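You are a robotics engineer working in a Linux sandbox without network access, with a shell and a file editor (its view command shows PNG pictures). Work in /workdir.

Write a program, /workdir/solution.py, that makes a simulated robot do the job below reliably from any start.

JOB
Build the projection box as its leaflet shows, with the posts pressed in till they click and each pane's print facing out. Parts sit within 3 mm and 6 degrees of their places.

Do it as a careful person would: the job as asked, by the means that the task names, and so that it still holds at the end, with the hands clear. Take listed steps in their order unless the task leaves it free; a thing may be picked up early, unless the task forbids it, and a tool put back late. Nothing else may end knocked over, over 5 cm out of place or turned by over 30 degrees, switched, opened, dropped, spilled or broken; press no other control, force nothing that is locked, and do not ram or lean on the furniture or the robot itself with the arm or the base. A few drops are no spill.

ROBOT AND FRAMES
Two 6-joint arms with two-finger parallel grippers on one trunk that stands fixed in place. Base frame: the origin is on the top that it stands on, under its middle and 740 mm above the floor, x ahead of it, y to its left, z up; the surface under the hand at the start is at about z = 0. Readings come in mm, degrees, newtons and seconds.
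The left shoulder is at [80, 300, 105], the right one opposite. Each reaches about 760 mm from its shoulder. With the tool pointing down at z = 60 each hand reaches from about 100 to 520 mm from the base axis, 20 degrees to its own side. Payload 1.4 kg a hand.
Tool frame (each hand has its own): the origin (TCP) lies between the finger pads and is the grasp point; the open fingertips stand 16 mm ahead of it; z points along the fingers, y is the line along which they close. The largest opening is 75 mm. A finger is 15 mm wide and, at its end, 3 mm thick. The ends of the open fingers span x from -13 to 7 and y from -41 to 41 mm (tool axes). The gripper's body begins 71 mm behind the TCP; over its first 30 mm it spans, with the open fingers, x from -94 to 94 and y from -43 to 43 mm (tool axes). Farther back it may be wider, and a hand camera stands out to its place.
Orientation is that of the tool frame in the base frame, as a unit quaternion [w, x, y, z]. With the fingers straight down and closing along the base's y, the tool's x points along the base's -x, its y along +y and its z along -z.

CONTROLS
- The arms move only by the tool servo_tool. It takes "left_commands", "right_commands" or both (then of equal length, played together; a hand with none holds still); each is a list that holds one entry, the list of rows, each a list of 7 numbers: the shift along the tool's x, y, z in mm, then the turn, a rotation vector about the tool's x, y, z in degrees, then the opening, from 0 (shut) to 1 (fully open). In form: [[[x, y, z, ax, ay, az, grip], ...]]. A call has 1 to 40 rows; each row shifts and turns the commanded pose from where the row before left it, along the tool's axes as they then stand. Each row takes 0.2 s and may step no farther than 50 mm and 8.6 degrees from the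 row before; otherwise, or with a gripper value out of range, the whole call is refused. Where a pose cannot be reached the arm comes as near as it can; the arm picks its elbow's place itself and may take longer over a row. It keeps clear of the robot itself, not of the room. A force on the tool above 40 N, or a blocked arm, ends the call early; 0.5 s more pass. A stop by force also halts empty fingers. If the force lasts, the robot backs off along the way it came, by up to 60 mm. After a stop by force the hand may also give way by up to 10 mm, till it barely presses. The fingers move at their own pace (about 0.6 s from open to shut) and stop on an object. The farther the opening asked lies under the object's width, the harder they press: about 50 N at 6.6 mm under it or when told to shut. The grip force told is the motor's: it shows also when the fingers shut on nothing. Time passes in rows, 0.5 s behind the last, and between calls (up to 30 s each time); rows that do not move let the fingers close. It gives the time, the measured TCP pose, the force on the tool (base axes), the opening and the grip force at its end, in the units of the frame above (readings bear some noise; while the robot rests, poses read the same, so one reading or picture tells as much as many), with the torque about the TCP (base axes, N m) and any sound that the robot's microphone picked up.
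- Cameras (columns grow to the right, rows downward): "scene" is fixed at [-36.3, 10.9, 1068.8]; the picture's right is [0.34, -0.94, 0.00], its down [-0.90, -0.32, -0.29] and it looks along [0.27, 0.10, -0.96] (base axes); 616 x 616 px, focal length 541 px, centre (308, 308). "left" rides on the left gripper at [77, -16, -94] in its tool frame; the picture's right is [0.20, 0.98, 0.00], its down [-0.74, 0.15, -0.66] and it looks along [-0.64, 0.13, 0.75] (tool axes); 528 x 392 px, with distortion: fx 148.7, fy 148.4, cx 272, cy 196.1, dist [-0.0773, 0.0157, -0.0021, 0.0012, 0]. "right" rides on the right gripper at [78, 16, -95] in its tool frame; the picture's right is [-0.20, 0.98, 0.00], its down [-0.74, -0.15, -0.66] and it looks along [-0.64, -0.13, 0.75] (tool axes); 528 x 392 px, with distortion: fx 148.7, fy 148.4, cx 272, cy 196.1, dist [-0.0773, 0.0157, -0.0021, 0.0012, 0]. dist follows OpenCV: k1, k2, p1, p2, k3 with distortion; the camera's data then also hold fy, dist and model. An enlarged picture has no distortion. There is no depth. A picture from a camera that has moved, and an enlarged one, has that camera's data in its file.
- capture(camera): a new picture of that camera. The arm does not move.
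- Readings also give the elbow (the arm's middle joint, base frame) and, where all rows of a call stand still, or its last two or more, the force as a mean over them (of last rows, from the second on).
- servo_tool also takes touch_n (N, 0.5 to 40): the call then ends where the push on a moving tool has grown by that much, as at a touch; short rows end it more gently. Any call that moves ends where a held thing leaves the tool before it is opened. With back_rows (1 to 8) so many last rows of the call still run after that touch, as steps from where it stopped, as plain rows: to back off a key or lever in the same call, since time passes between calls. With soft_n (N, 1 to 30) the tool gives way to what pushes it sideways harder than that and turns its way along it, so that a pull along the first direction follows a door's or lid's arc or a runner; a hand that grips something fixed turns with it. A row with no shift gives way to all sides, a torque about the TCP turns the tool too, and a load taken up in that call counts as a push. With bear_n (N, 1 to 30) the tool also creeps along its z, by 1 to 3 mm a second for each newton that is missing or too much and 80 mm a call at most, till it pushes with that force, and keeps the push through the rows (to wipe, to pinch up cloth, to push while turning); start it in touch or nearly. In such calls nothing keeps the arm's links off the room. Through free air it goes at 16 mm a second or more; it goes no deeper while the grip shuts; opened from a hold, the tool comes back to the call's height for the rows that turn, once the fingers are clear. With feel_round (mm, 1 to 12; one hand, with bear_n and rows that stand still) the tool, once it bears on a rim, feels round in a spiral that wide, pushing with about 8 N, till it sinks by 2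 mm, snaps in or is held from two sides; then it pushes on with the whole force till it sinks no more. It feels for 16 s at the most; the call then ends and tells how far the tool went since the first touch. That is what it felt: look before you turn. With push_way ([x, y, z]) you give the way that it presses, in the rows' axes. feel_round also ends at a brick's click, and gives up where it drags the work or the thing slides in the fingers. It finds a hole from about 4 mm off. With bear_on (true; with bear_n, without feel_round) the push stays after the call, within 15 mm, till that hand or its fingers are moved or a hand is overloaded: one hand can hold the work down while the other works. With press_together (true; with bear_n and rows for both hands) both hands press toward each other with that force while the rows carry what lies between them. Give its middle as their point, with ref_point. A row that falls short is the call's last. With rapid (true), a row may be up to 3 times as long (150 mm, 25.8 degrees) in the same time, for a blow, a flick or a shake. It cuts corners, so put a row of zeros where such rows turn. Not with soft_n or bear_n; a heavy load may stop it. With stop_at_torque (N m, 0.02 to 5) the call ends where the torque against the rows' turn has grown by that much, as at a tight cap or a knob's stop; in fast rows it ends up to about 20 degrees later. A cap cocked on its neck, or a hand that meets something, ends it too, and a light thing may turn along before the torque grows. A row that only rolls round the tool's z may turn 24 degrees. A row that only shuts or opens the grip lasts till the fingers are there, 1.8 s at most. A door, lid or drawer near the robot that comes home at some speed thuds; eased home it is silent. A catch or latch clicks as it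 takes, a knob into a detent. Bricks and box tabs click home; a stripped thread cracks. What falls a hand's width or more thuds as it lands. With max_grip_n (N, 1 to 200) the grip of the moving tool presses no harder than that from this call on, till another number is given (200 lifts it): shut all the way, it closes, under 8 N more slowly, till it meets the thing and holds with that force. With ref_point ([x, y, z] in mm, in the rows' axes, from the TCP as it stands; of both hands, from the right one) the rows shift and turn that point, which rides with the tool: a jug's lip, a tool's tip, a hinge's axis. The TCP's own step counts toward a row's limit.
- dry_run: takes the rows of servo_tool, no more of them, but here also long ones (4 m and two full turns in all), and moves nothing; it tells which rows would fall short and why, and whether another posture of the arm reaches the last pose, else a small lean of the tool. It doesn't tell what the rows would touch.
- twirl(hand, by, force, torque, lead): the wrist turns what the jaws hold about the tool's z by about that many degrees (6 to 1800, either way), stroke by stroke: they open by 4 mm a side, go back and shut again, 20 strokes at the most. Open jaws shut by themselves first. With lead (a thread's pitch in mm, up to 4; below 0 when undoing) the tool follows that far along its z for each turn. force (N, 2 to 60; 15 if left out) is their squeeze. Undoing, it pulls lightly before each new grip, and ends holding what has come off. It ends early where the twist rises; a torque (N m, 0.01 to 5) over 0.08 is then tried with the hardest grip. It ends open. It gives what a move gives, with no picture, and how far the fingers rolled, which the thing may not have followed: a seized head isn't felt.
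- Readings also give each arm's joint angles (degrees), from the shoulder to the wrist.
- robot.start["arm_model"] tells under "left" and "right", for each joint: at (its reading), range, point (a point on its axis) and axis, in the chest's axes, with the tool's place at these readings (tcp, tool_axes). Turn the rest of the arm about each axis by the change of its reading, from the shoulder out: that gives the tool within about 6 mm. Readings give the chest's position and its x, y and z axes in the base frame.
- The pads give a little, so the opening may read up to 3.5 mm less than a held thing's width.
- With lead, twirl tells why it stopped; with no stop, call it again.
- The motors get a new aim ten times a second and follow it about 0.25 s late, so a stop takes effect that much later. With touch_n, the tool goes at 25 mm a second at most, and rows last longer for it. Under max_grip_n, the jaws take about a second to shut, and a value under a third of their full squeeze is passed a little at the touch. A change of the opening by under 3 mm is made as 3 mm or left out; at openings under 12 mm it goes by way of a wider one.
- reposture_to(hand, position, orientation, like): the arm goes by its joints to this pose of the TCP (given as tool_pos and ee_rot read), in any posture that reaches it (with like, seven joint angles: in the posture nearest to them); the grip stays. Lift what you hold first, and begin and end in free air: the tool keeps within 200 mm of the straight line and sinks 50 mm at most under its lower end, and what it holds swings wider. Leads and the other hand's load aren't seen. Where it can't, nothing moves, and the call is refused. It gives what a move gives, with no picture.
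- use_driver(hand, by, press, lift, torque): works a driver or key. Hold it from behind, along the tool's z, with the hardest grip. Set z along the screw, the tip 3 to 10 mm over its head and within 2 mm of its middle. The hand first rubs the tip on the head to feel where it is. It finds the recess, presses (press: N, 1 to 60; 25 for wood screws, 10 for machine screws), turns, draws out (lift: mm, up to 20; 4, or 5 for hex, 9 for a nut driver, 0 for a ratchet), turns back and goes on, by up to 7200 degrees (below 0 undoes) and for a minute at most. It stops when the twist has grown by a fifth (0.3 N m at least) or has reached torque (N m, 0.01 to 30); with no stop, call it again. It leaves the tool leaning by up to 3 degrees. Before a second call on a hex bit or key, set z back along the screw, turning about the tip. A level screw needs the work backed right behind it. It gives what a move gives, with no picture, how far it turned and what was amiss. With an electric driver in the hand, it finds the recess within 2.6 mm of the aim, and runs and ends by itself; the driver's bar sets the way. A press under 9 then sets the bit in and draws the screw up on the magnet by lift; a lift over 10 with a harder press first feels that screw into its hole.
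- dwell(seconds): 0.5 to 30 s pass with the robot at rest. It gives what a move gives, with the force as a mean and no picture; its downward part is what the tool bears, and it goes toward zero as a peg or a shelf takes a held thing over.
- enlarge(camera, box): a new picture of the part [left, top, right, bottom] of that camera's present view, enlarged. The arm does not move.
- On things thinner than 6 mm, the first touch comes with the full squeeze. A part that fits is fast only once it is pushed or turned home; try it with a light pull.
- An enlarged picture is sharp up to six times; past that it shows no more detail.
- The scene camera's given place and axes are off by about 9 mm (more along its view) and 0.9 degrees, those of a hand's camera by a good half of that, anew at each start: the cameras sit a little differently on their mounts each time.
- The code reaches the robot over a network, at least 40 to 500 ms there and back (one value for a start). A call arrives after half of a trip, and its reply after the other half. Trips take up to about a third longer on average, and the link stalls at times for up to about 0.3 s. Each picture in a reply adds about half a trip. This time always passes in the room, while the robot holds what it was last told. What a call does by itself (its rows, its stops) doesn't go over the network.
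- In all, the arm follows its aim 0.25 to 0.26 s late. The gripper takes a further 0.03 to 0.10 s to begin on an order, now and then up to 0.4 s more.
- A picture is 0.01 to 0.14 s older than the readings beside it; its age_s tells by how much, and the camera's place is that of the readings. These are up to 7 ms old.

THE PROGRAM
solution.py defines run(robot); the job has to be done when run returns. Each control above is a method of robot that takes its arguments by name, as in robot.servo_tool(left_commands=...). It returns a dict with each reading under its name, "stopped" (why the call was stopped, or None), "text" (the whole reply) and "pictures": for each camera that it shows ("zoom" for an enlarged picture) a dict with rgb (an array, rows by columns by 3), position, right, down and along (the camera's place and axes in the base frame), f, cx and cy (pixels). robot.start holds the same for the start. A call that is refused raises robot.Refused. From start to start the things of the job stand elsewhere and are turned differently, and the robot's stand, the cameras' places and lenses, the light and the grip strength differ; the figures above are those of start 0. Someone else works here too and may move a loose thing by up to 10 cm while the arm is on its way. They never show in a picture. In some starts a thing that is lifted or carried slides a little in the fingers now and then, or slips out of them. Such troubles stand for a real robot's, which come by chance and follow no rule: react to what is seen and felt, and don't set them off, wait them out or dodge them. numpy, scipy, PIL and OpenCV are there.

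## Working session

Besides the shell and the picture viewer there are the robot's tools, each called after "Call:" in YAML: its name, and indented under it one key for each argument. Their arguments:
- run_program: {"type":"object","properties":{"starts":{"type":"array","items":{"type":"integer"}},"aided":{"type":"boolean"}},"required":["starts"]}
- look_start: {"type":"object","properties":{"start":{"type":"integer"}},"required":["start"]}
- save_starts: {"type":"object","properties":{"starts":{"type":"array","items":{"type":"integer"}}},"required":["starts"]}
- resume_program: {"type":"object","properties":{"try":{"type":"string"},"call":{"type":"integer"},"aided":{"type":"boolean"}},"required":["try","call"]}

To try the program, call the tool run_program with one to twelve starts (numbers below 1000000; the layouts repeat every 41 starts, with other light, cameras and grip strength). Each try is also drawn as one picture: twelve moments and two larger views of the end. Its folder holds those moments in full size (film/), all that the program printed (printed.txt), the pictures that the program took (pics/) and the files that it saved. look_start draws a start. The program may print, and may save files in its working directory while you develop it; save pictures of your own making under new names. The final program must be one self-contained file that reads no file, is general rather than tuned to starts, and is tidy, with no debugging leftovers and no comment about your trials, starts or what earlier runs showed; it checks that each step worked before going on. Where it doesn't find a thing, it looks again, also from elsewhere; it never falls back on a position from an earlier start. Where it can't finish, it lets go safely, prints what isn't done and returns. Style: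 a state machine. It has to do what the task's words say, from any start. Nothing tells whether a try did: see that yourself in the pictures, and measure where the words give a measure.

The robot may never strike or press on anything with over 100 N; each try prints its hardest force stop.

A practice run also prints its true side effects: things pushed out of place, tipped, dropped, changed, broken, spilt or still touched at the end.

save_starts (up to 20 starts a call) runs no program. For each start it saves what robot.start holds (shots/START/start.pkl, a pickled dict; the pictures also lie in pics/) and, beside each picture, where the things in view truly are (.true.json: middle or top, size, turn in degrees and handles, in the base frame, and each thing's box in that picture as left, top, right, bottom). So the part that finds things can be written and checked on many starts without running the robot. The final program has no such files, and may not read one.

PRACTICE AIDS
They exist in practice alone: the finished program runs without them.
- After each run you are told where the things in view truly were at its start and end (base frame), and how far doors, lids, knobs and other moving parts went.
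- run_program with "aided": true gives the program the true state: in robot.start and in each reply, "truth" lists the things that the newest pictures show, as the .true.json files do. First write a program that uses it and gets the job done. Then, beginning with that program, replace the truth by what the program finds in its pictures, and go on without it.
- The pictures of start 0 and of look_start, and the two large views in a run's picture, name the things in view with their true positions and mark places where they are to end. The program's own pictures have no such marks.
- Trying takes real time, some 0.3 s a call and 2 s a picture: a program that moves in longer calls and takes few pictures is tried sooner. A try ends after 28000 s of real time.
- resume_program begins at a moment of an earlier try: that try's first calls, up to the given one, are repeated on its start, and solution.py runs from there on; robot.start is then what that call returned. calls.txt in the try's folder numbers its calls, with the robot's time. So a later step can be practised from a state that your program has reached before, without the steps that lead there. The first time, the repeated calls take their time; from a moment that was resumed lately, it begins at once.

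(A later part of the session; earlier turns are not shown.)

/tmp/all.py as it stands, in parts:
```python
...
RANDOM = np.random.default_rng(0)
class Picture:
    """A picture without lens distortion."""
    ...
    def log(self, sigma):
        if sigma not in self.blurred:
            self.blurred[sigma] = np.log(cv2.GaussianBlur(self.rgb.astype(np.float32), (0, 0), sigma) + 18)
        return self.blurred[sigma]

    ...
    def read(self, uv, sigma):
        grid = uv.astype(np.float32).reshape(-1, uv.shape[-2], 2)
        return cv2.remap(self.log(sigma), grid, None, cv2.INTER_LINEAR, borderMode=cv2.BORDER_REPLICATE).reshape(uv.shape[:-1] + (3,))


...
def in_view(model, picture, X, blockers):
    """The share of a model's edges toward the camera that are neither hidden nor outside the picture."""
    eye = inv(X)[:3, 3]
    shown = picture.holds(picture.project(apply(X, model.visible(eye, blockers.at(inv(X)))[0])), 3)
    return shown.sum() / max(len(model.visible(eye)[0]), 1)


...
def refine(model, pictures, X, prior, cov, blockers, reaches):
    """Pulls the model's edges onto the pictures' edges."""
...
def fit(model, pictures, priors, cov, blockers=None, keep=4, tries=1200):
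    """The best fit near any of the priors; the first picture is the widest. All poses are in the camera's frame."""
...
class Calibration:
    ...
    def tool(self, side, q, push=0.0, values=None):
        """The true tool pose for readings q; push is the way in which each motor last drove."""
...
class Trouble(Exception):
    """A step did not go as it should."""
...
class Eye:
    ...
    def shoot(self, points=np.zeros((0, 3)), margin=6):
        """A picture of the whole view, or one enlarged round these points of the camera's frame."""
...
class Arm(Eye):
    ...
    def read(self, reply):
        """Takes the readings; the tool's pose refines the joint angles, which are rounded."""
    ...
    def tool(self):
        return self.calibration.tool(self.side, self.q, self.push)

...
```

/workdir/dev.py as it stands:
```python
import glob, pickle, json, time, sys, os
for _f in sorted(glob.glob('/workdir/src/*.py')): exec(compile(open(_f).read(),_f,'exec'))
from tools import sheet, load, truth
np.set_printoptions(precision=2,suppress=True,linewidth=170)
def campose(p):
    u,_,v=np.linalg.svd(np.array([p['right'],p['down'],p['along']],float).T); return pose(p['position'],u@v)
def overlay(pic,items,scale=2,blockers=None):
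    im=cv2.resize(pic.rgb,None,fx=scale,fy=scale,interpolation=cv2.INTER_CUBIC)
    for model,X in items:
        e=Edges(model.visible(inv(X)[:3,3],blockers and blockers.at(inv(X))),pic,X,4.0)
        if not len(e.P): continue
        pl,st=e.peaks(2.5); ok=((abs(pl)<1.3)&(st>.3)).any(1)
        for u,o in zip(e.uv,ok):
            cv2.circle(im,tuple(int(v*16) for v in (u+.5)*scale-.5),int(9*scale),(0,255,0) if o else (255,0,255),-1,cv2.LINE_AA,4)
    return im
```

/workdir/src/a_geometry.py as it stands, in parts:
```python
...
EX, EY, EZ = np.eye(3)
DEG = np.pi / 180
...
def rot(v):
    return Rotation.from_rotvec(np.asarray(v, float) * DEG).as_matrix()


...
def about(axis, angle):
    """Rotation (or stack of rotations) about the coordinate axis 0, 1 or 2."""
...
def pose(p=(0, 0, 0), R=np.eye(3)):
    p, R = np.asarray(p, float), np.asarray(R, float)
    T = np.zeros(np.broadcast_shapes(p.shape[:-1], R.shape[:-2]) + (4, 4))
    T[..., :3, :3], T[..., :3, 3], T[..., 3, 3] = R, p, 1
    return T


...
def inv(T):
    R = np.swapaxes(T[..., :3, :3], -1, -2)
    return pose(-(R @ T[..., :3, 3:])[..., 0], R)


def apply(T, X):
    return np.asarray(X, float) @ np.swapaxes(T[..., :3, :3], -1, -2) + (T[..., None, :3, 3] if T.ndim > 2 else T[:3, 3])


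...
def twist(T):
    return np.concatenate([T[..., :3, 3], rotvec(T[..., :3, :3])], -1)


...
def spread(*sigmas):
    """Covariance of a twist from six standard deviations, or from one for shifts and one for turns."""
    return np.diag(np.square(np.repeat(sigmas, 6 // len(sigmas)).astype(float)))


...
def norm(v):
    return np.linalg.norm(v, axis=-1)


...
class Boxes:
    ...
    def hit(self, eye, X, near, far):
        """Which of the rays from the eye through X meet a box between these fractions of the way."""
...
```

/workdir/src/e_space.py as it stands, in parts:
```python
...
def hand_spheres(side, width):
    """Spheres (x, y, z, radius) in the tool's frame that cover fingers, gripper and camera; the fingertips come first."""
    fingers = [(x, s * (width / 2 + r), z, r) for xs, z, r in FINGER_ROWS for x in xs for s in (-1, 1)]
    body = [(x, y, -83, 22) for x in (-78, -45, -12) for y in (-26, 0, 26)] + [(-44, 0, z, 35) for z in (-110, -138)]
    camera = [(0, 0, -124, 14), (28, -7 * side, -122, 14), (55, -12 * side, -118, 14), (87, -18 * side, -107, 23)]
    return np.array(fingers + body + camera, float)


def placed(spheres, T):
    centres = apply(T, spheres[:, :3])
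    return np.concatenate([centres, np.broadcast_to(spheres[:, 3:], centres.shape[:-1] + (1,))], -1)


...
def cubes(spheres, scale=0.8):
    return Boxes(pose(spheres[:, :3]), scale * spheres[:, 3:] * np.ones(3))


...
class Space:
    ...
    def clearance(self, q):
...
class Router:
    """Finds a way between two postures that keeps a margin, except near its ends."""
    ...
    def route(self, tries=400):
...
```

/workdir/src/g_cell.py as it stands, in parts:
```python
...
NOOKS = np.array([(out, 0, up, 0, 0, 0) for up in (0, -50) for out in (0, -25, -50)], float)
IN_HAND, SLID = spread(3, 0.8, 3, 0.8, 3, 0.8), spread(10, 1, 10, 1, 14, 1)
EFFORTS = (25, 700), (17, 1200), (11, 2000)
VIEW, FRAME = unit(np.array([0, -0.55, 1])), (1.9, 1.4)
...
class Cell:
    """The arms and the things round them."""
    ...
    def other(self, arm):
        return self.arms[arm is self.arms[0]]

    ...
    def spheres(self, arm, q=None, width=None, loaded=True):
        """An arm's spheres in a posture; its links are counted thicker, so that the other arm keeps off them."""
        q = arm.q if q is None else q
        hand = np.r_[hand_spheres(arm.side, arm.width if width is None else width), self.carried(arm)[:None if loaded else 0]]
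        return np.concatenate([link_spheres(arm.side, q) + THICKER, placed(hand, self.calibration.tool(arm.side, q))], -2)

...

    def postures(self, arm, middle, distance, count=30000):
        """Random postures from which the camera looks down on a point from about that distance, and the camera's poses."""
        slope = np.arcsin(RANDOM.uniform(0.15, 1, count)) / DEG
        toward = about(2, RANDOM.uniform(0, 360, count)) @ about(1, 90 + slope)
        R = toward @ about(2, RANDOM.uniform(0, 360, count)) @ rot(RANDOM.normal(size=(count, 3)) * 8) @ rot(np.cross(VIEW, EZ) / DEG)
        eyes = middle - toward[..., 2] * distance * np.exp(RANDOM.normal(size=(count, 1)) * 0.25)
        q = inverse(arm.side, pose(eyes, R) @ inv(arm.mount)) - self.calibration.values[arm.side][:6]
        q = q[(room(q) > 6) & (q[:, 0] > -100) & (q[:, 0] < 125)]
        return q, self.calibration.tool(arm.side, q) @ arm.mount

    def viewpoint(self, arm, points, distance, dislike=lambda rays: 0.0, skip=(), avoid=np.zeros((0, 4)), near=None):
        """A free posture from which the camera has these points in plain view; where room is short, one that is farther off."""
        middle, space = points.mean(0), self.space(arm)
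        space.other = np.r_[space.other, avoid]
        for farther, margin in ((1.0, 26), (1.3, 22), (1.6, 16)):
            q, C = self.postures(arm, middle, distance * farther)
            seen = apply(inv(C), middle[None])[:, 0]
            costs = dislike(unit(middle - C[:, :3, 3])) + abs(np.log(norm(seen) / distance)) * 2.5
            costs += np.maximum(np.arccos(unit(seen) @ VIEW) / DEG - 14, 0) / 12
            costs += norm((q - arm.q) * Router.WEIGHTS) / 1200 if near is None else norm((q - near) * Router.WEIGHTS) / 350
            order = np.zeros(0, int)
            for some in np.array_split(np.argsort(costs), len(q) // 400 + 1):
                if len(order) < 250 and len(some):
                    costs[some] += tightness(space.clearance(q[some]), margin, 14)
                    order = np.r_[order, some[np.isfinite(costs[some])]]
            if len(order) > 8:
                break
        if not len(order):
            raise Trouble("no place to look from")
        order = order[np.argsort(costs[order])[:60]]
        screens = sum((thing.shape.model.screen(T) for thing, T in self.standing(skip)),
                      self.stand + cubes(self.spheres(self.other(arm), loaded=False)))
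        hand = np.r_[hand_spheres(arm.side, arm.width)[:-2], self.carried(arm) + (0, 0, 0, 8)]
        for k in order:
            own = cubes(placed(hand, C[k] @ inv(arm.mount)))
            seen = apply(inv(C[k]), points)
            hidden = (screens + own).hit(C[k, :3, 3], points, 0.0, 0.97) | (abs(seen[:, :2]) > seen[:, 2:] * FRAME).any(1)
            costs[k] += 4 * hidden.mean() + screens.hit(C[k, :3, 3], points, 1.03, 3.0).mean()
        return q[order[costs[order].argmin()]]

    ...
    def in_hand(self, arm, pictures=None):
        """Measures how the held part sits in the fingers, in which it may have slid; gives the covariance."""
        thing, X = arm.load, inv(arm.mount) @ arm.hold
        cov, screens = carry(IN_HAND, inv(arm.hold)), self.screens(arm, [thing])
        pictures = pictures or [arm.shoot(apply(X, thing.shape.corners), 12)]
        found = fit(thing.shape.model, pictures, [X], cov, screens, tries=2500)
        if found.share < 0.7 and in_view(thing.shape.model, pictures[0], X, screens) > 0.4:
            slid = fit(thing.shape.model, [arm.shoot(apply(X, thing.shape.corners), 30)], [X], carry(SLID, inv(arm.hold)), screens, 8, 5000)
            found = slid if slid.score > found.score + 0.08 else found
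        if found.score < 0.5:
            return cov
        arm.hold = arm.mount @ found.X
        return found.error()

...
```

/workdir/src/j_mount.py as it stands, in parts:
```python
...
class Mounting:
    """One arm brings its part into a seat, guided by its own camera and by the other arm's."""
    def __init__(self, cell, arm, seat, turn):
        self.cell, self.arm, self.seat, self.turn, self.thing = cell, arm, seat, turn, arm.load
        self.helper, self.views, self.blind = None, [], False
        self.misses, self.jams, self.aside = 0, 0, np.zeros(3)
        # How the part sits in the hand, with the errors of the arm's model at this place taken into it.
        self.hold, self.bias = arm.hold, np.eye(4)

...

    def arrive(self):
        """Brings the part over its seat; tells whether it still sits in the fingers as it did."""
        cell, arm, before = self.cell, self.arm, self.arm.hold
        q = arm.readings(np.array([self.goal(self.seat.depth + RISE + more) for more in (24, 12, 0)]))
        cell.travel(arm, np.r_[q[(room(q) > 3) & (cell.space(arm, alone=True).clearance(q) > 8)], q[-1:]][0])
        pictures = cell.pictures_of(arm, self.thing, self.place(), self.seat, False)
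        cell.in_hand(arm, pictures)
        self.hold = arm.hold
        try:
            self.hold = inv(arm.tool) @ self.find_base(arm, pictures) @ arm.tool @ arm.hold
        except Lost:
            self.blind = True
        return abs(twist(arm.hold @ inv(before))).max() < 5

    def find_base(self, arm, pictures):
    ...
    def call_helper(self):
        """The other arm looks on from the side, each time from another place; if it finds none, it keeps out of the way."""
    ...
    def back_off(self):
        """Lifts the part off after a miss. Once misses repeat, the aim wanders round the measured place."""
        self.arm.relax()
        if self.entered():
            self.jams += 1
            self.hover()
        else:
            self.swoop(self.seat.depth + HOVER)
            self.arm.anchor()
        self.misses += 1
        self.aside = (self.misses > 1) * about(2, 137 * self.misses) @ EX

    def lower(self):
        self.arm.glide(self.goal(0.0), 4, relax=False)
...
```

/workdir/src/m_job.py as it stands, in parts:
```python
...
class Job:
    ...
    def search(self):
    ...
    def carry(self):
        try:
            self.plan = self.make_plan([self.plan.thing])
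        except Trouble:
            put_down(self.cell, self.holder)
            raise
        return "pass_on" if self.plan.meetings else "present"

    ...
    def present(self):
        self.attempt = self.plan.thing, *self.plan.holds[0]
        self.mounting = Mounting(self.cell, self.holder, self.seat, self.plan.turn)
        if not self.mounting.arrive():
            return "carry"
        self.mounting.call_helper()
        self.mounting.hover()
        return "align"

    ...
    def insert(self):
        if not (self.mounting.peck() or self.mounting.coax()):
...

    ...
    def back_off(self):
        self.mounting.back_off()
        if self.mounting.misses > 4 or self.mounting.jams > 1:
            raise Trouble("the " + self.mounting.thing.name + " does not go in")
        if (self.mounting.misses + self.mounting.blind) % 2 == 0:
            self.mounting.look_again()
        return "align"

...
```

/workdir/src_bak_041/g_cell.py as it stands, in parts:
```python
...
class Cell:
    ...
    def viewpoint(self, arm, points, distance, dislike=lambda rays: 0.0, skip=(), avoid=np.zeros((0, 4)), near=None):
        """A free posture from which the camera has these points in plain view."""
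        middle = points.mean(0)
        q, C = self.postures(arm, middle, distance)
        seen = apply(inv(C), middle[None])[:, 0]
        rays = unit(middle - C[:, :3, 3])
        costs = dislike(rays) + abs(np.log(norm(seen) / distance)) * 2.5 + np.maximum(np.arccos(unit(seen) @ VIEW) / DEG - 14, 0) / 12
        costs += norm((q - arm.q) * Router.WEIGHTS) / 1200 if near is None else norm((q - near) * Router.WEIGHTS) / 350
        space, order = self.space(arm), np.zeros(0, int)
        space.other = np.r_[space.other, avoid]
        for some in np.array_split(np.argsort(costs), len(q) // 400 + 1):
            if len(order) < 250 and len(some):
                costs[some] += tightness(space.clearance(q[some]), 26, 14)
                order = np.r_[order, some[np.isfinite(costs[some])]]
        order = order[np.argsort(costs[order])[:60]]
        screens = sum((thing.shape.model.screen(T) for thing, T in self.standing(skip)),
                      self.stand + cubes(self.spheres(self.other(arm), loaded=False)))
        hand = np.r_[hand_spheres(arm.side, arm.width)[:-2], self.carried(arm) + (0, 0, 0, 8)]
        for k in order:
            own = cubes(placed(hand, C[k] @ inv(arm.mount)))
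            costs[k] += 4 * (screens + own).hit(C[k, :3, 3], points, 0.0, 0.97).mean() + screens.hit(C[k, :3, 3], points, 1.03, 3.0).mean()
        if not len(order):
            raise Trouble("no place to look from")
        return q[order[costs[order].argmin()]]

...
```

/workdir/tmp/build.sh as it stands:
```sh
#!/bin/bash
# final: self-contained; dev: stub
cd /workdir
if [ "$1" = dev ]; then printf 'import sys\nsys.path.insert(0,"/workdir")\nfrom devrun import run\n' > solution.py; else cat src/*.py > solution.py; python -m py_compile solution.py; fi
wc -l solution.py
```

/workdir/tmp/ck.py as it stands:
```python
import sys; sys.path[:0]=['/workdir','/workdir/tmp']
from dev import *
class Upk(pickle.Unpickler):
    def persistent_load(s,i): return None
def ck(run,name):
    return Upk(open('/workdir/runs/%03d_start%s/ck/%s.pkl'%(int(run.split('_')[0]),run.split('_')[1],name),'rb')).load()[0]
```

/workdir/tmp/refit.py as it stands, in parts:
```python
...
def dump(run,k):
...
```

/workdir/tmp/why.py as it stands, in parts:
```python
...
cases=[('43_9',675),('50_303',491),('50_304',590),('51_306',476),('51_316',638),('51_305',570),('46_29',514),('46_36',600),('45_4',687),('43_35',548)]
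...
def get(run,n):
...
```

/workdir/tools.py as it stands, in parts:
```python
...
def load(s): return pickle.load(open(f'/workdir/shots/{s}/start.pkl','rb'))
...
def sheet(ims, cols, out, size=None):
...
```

View /workdir/tmp/v.png

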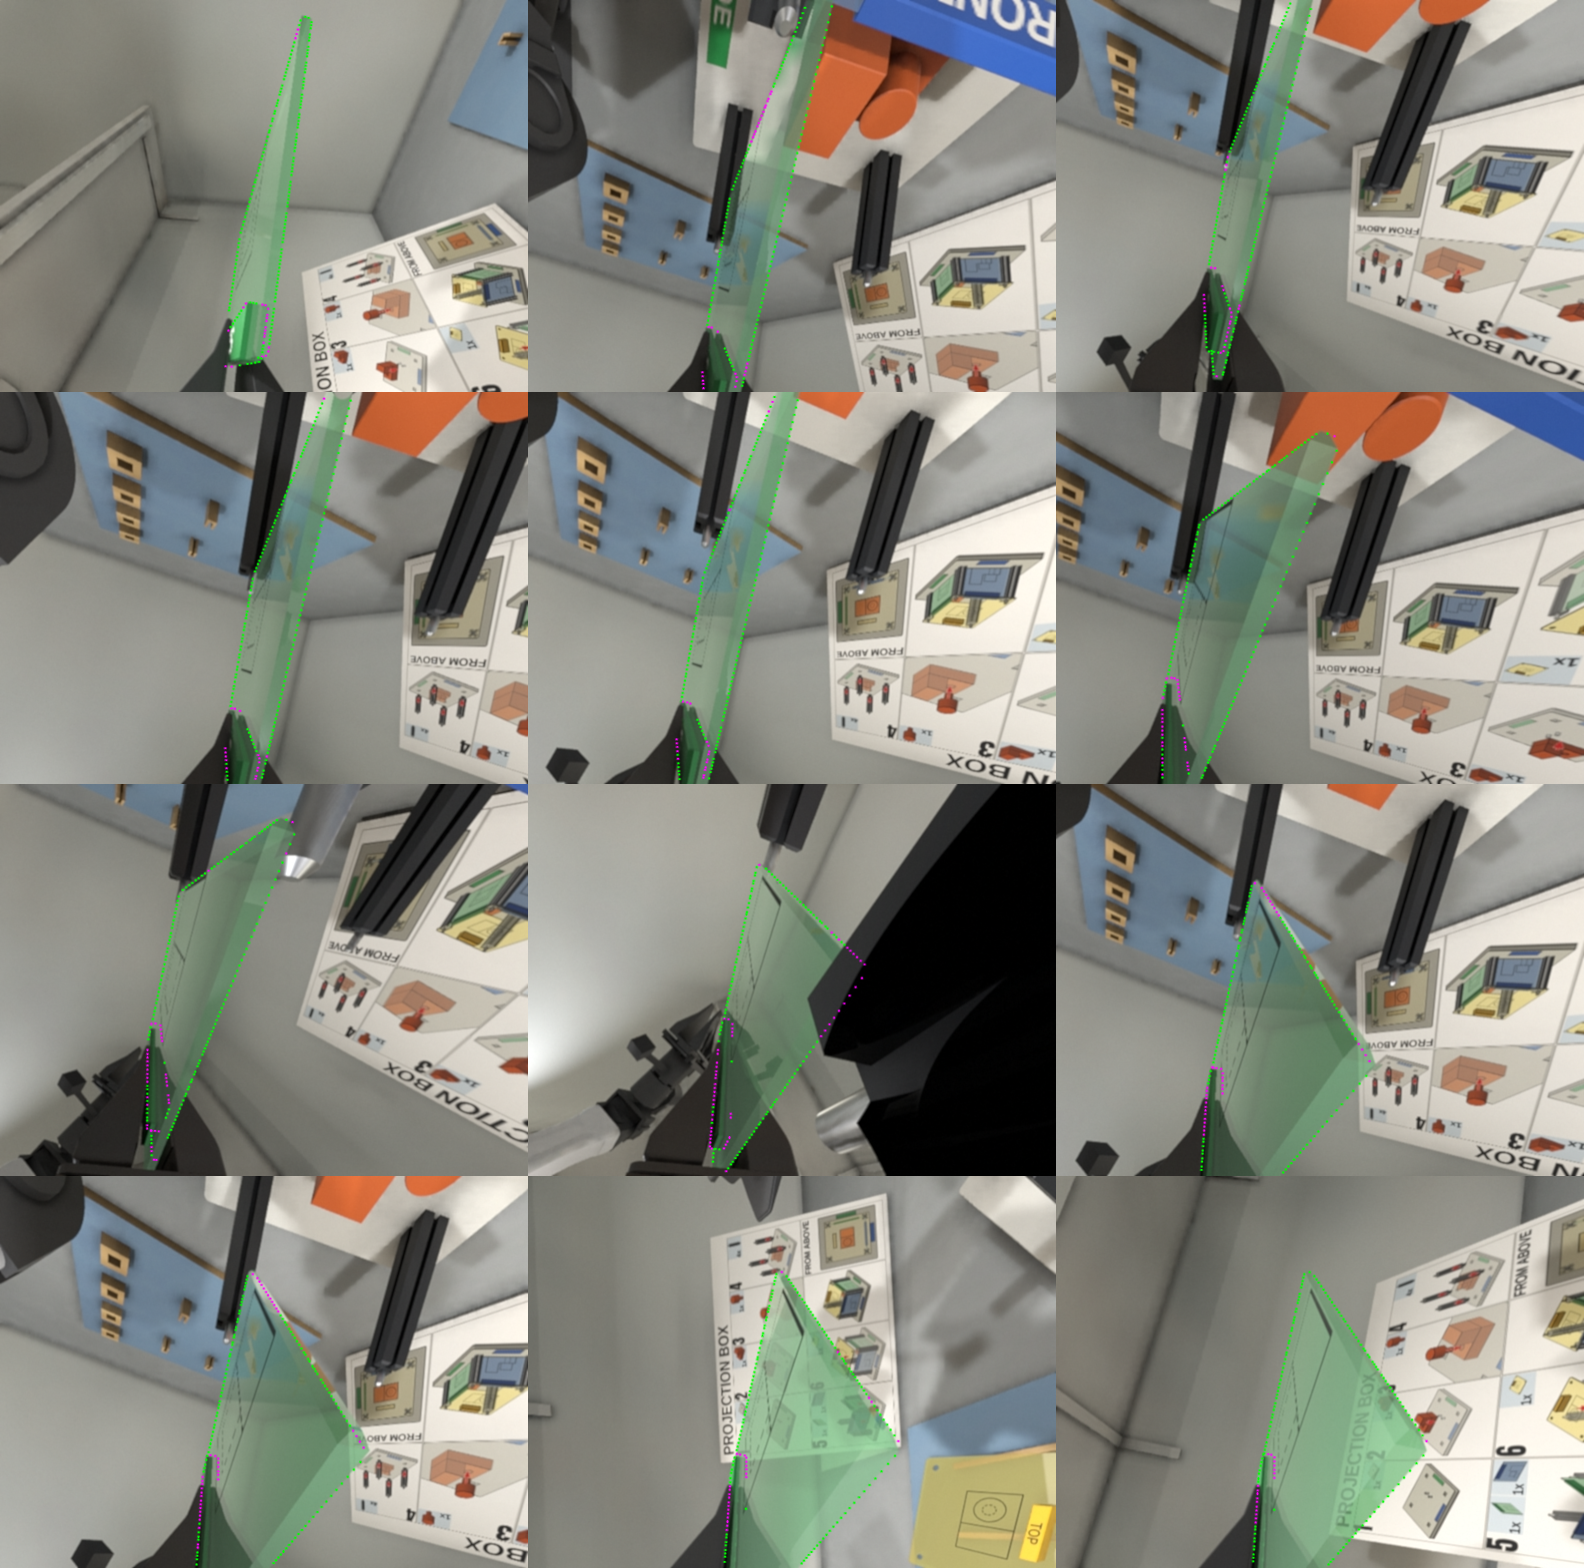

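```bash
cd /workdir && cp -r src src_bak_057 && python3 - <<'EOF'
def sub(path, old, new):
    s = open(path).read(); assert s.count(old) == 1, (path, old, s.count(old)); open(path, 'w').write(s.replace(old, new))
g = 'src/g_cell.py'
sub(g, '''IN_HAND, SLID = spread(3, 0.8, 3, 0.8, 3, 0.8), spread(10, 1, 10, 1, 14, 1)
''', '''IN_HAND, SLID, PIVOTED = spread(3, 0.8, 3, 0.8, 3, 0.8), spread(10, 1, 10, 1, 14, 1), spread(6, 1, 6, 1, 8, 1)
PIVOTS = pose(R=about(1, np.arange(-75, 76, 15)))
''')
sub(g, '''    def postures(self, arm, middle, distance, count=30000):
        """Random postures from which the camera looks down on a point from about that distance, and the camera's poses."""''',
'''    def postures(self, arm, middle, distance, count=30000, askance=8):
        """Random postures from which the camera looks down on a point from about that distance, and the camera's poses."""''')
sub(g, "rot(RANDOM.normal(size=(count, 3)) * 8) @ rot(np.cross(VIEW, EZ) / DEG)", "rot(RANDOM.normal(size=(count, 3)) * askance) @ rot(np.cross(VIEW, EZ) / DEG)")
sub(g, '''        """A free posture from which the camera has these points in plain view; where room is short, one that is farther off."""''',
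'''        """A free posture from which the camera has these points in plain view.
        Where room is short, it is farther off, or has them away from the picture's middle."""''')
sub(g, '''        for farther, margin in ((1.0, 26), (1.3, 22), (1.6, 16)):
            q, C = self.postures(arm, middle, distance * farther)
''', '''        for farther, margin, count, askance in ((1.0, 26, 30000, 8), (1.3, 22, 30000, 8), (1.6, 16, 30000, 8), (1.3, 18, 200000, 30)):
            q, C = self.postures(arm, middle, distance * farther, count, askance)
''')
sub(g, '''        """Measures how the held part sits in the fingers, in which it may have slid; gives the covariance."""''',
'''        """Measures how the held part sits in the fingers, in which it may have slid or pivoted; gives the covariance."""''')
sub(g, '''        if found.share < 0.7 and in_view(thing.shape.model, pictures[0], X, screens) > 0.4:
            slid = fit(thing.shape.model, [arm.shoot(apply(X, thing.shape.corners), 30)], [X], carry(SLID, inv(arm.hold)), screens, 8, 5000)
            found = slid if slid.score > found.score + 0.08 else found
''', '''        if found.score < 0.7 and in_view(thing.shape.model, pictures[0], X, screens) > 0.4:
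            wider = [arm.shoot(apply(X, thing.shape.corners), 30)]
            slid = fit(thing.shape.model, wider, [X], carry(SLID, inv(arm.hold)), screens, 8, 5000)
            found = slid if slid.score > found.score + 0.08 else found
            if found.score < 0.65:
                pivoted = fit(thing.shape.model, wider, inv(arm.mount) @ PIVOTS @ arm.hold, carry(PIVOTED, inv(arm.hold)), screens, 6, 2000)
                found = pivoted if pivoted.score > max(found.score + 0.15, 0.62) else found
''')
j = 'src/j_mount.py'
sub(j, '''    def arrive(self):
        """Brings the part over its seat; tells whether it still sits in the fingers as it did."""
        cell, arm, before = self.cell, self.arm, self.arm.hold
''', '''    def shifted(self):
        """How far, in mm or degrees, the part has moved in the fingers since the mounting was planned."""
        return abs(twist(self.arm.hold @ inv(self.planned))).max()

    def arrive(self):
        """Brings the part over its seat."""
        cell, arm = self.cell, self.arm
''')
sub(j, '''            self.blind = True
        return abs(twist(arm.hold @ inv(before))).max() < 5
''', '''            self.blind = True
''')
sub(j, '''        self.misses, self.jams, self.aside = 0, 0, np.zeros(3)
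''', '''        self.misses, self.jams, self.aside, self.planned = 0, 0, np.zeros(3), arm.hold
''')
sub(j, '''        self.aside = (self.misses > 1) * about(2, 137 * self.misses) @ EX
''', '''        self.aside = (self.misses > 1) * about(2, 137 * self.misses) @ EX
        self.cell.in_hand(self.arm)
''')
m = 'src/m_job.py'
sub(m, '''        if not self.mounting.arrive():
            return "carry"
''', '''        self.mounting.arrive()
        if self.mounting.shifted() > 5:
            return "carry"
''')
sub(m, '''        self.mounting.back_off()
        if self.mounting.misses''', '''        self.mounting.back_off()
        if self.mounting.shifted() > 10:
            raise Trouble("the " + self.mounting.thing.name + " has moved in the fingers")
        if self.mounting.misses''')
EOF
cat > tmp/falsepiv.py <<'EOF'
import sys; sys.path.insert(0,'/workdir/tmp')
from why import *
import re, multiprocessing as mp
job,m=get('43_9',675); mounts={a.name[0]:a.mount for a in job.cell.arms}
items=[]; total=0
for d in sorted(glob.glob('/workdir/runs/0[45]*_start*')):
    if int(d.split('/')[-1][:3])<45 or not os.path.exists(d+'/log.txt'): continue
    L=[re.search(r'fit(\d+) in_hand (\w) (.*?) share ([\d.]+) n (\d+)',l) for l in open(d+'/log.txt')]; L=[x for x in L if x]
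    for x in L:
        total+=1; f=d+'/fits/%03d.pkl'%int(x[1])
        if os.path.exists(f): items.append((f,x[2],x[3],float(x[4])))
def one(it):
    f,side,name,share=it
    try: model,pics,priors,cov,screens,k,Xf=pickle.load(open(f,'rb'))
    except Exception as e: return None
    if k.get('tries')!=2500: return None
    P=[Picture(dict(f=a[0],fy=a[1],cx=c[0]+.5,cy=c[1]+.5,rgb=r)) for a,c,r in pics]; X=priors[0]; hold=mounts[side]@X
    a=refine(model,P,Xf,X,cov,screens,(2.5,))
    if a.score>=.7 or in_view(model,P[0],X,screens)<=.4: return (f,name,'fine')
    b=fit(model,P[:1],[X],carry(SLID,inv(hold)),screens,8,5000); g=b if b.score>a.score+.08 else a; what='slid' if g is b else 'kept'
    if g.score<.65:
        c=fit(model,P[:1],inv(mounts[side])@PIVOTS@hold,carry(PIVOTED,inv(hold)),screens,6,2000)
        if c.score>max(g.score+.15,.62): g,what=c,'pivoted'
    return (f,name,what,round(a.share,2),round(a.score,2),round(g.score,2),twist(mounts[side]@g.X@inv(hold))[[0,2,4]].round(),overlay(P[0],[(model,a.X)],1,screens),overlay(P[0],[(model,g.X)],1,screens))
print(total,len(items),os.cpu_count())
with mp.Pool(os.cpu_count()) as pool: R=[r for r in pool.map(one,items,8) if r]
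from collections import Counter
print(Counter((r[1],r[2]) for r in R))
ims=[]
for r in R:
    if r[2] in('slid','pivoted'): print(r[0][14:],*r[1:7]); ims+=list(r[7:]) if r[2]=='pivoted' or r[3]>=.7 else []
if ims: sheet(ims[:24],6,'/workdir/tmp/v.png',(264,196))
EOF
OMP_NUM_THREADS=1 OPENBLAS_NUM_THREADS=1 timeout 570 python3 tmp/falsepiv.py
```

```text
1259 933 2
Counter({('post', 'fine'): 336, ('blue pane', 'fine'): 141, ('green pane', 'fine'): 120, ('block', 'fine'): 81, ('top', 'fine'): 81, ('boss', 'fine'): 68, ('green pane', 'kept'): 17, ('post', 'slid'): 12, ('blue pane', 'kept'): 9, ('top', 'kept'): 9, ('post', 'kept'): 6, ('blue pane', 'slid'): 4, ('boss', 'slid'): 1, ('boss', 'kept'): 1})
046_start38/fits/119.pkl post slid 0.72 0.69 0.85 [ 9. 20.  2.]
046_start39/fits/103.pkl post slid 0.76 0.69 0.82 [10. 18. -1.]
046_start39/fits/104.pkl post slid 0.86 0.61 0.83 [ 8.  7. 22.]
046_start39/fits/158.pkl blue pane slid 0.64 0.63 0.8 [ 1. -0.  0.]
050_start119/fits/142.pkl blue pane slid 0.69 0.69 0.82 [  6.  11. -16.]
050_start201/fits/058.pkl boss slid 0.61 0.61 0.71 [-2.  2.  3.]
050_start22/fits/175.pkl post slid 0.67 0.66 0.84 [ 4. 24. -0.]
050_start306/fits/129.pkl post slid 0.39 0.33 0.68 [-11.  -4.  38.]
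050_start306/fits/142.pkl post slid 0.27 0.22 0.77 [  7.  15. -48.]
050_start306/fits/156.pkl post slid 0.73 0.69 0.85 [  5.   3. -12.]
050_start306/fits/160.pkl post slid 0.44 0.34 0.64 [-8. -8. 28.]
050_start306/fits/182.pkl post slid 0.22 0.15 0.33 [ 11.   3. -51.]
051_start312/fits/171.pkl blue pane slid 0.46 0.3 0.44 [-7. 13. 11.]
051_start314/fits/096.pkl post slid 0.7 0.62 0.79 [ 6. 18.  0.]
051_start316/fits/161.pkl post slid 0.67 0.64 0.84 [15. 31.  2.]
051_start316/fits/163.pkl post slid 0.83 0.55 0.74 [  3.   3. -17.]
051_start317/fits/181.pkl blue pane slid 0.9 0.69 0.87 [ 11.   8. -20.]
```

View /workdir/tmp/v.png

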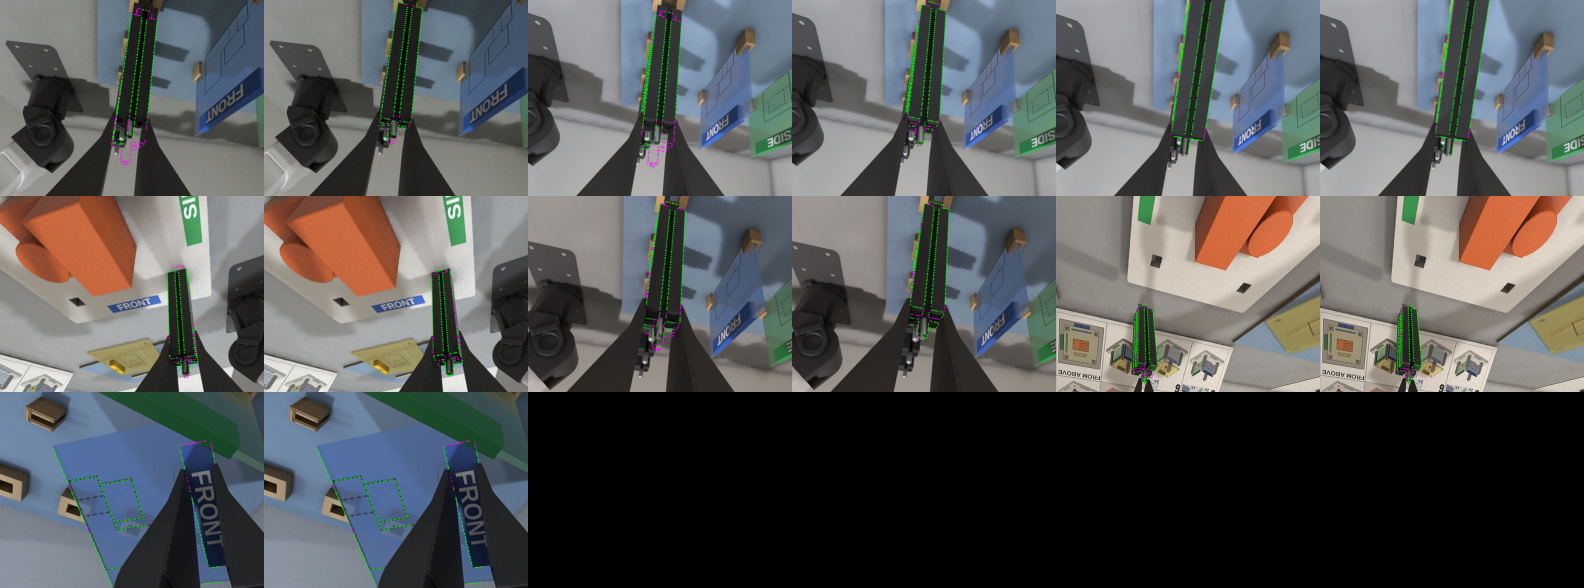

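```bash
cd /workdir && cat > tmp/why4.py <<'EOF'
import sys; sys.path.insert(0,'/workdir/tmp')
from why import *
_vp=Cell.viewpoint
def vp(s,arm,points,*a,**k):
    t=time.time()
    try: q=_vp(s,arm,points,*a,**k)
    except Trouble as e: print('    viewpoint fails',e); raise
    C=s.calibration.tool(arm.side,q)@arm.mount; seen=apply(inv(C),points)
    screens=s.stand+cubes(s.spheres(s.other(arm),loaded=False))+cubes(placed(hand_spheres(arm.side,arm.width)[:-2],C@inv(arm.mount)))
    print('    view',q.round(),'eye',C[:3,3].round(),'d %d'%norm(seen.mean(0)),'maxuv',abs(seen[:,:2]/seen[:,2:]).max(0).round(2),'hid %.2f'%screens.hit(C[:3,3],points,0,.97).mean(),'%.1fs'%(time.time()-t)); return q
Cell.viewpoint=vp
def go(s,arm,q,opening=None,efforts=((25,500),)):
    space=s.space(arm,opening); t=time.time()
    for margin,tries in efforts if space.clearance(q)>0 else ():
        if Router(space,arm.q,q,margin).route(tries) is not None: print('      route at',margin,'%.1fs'%(time.time()-t)); return True
    print('      no route','%.1fs'%(time.time()-t)); return False
Cell.go=go
for run,n in cases[:4]:
    job,m=get(run,n); print(run)
    for _ in range(3): m.views=[]; m.call_helper()
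EOF
timeout 570 python3 tmp/why4.py
```

```text
43_9
    view [-17. -24. 107.  80.  84. -54.] eye [ 163. -408.  256.] d 209 maxuv [1.65 0.41] hid 0.00 1.0s
      route at 25 0.0s
    view [-50. -32. 112.  82.  55. -55.] eye [ 111. -395.  227.] d 200 maxuv [1.99 1.03] hid 0.00 0.9s
      route at 25 0.0s
    view [-35. -43. 102.  82.  64. -59.] eye [ 108. -387.  288.] d 226 maxuv [1.52 0.86] hid 0.00 1.3s
      route at 25 0.0s
50_303
    view [  1. -35. 109.  82.  75.   8.] eye [106. 249. 276.] d 187 maxuv [1.32 1.23] hid 0.00 1.5s
      route at 25 0.0s
    view [-22. -30. 127.  77.  41.  10.] eye [128. 244. 253.] d 160 maxuv [0.66 1.53] hid 0.00 1.3s
      route at 25 0.0s
    view [  7. -60. 122.  80.  82.  18.] eye [ 41. 244. 234.] d 197 maxuv [1.15 1.02] hid 0.00 2.9s
      route at 25 0.0s
50_304
    view [-28. -39. 112.  80.  53. -49.] eye [  88. -356.  234.] d 199 maxuv [1.02 0.79] hid 0.00 1.9s
      route at 25 0.0s
    view [-22. -37. 101.  80.  75. -31.] eye [  72. -348.  282.] d 226 maxuv [1.56 1.03] hid 0.00 1.4s
      route at 25 0.0s
    view [-21. -25. 102.  76.  51. -45.] eye [ 150. -365.  252.] d 193 maxuv [1.41 1.3 ] hid 0.00 2.4s
      route at 25 0.0s
51_306
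    view [-13. -30. 106.  79.  56. -16.] eye [131. 282. 269.] d 193 maxuv [0.96 1.2 ] hid 0.00 2.0s
      route at 25 0.0s
    view [  3. -53. 105.  82.  66. -19.] eye [ 52. 285. 273.] d 237 maxuv [0.4  0.91] hid 0.00 1.8s
      route at 25 0.1s
    view [ 31. -57. 111.  81.  96.   8.] eye [ 39. 277. 255.] d 233 maxuv [0.6  0.74] hid 0.00 1.8s
      route at 25 0.0s
```

```bash
cd /workdir && du -sh runs/055_start1009 runs/051_start316 runs | cat && python3 - <<'EOF'
import json
patch='''
def init(s,cell,arm,seat,turn,old=Mounting.__init__,done=set()):
    old(s,cell,arm,seat,turn)
    if 'pane' in s.thing.name and s.thing.name not in done:
        done.add(s.thing.name); s.aside=seat.T[:3,:3]@np.array([5.0*(1 if int(HERE.split('start')[1])%2 else -1),0,0]); log('FORCED MISS')
if int(HERE.split('start')[1]) in (1034,1075,344,345,347,1055): Mounting.__init__=init
'''
json.dump({"dump":1,"setbacks":11,"patch":patch},open('tmp/cfg.json','w'))
EOF
tmp/build.sh dev && python3 -c "import dev; print(dev.PIVOTS.shape)"
```

```text
72M	runs/055_start1009
875M	runs/051_start316
49G	runs
3 solution.py
(11, 4, 4)
```

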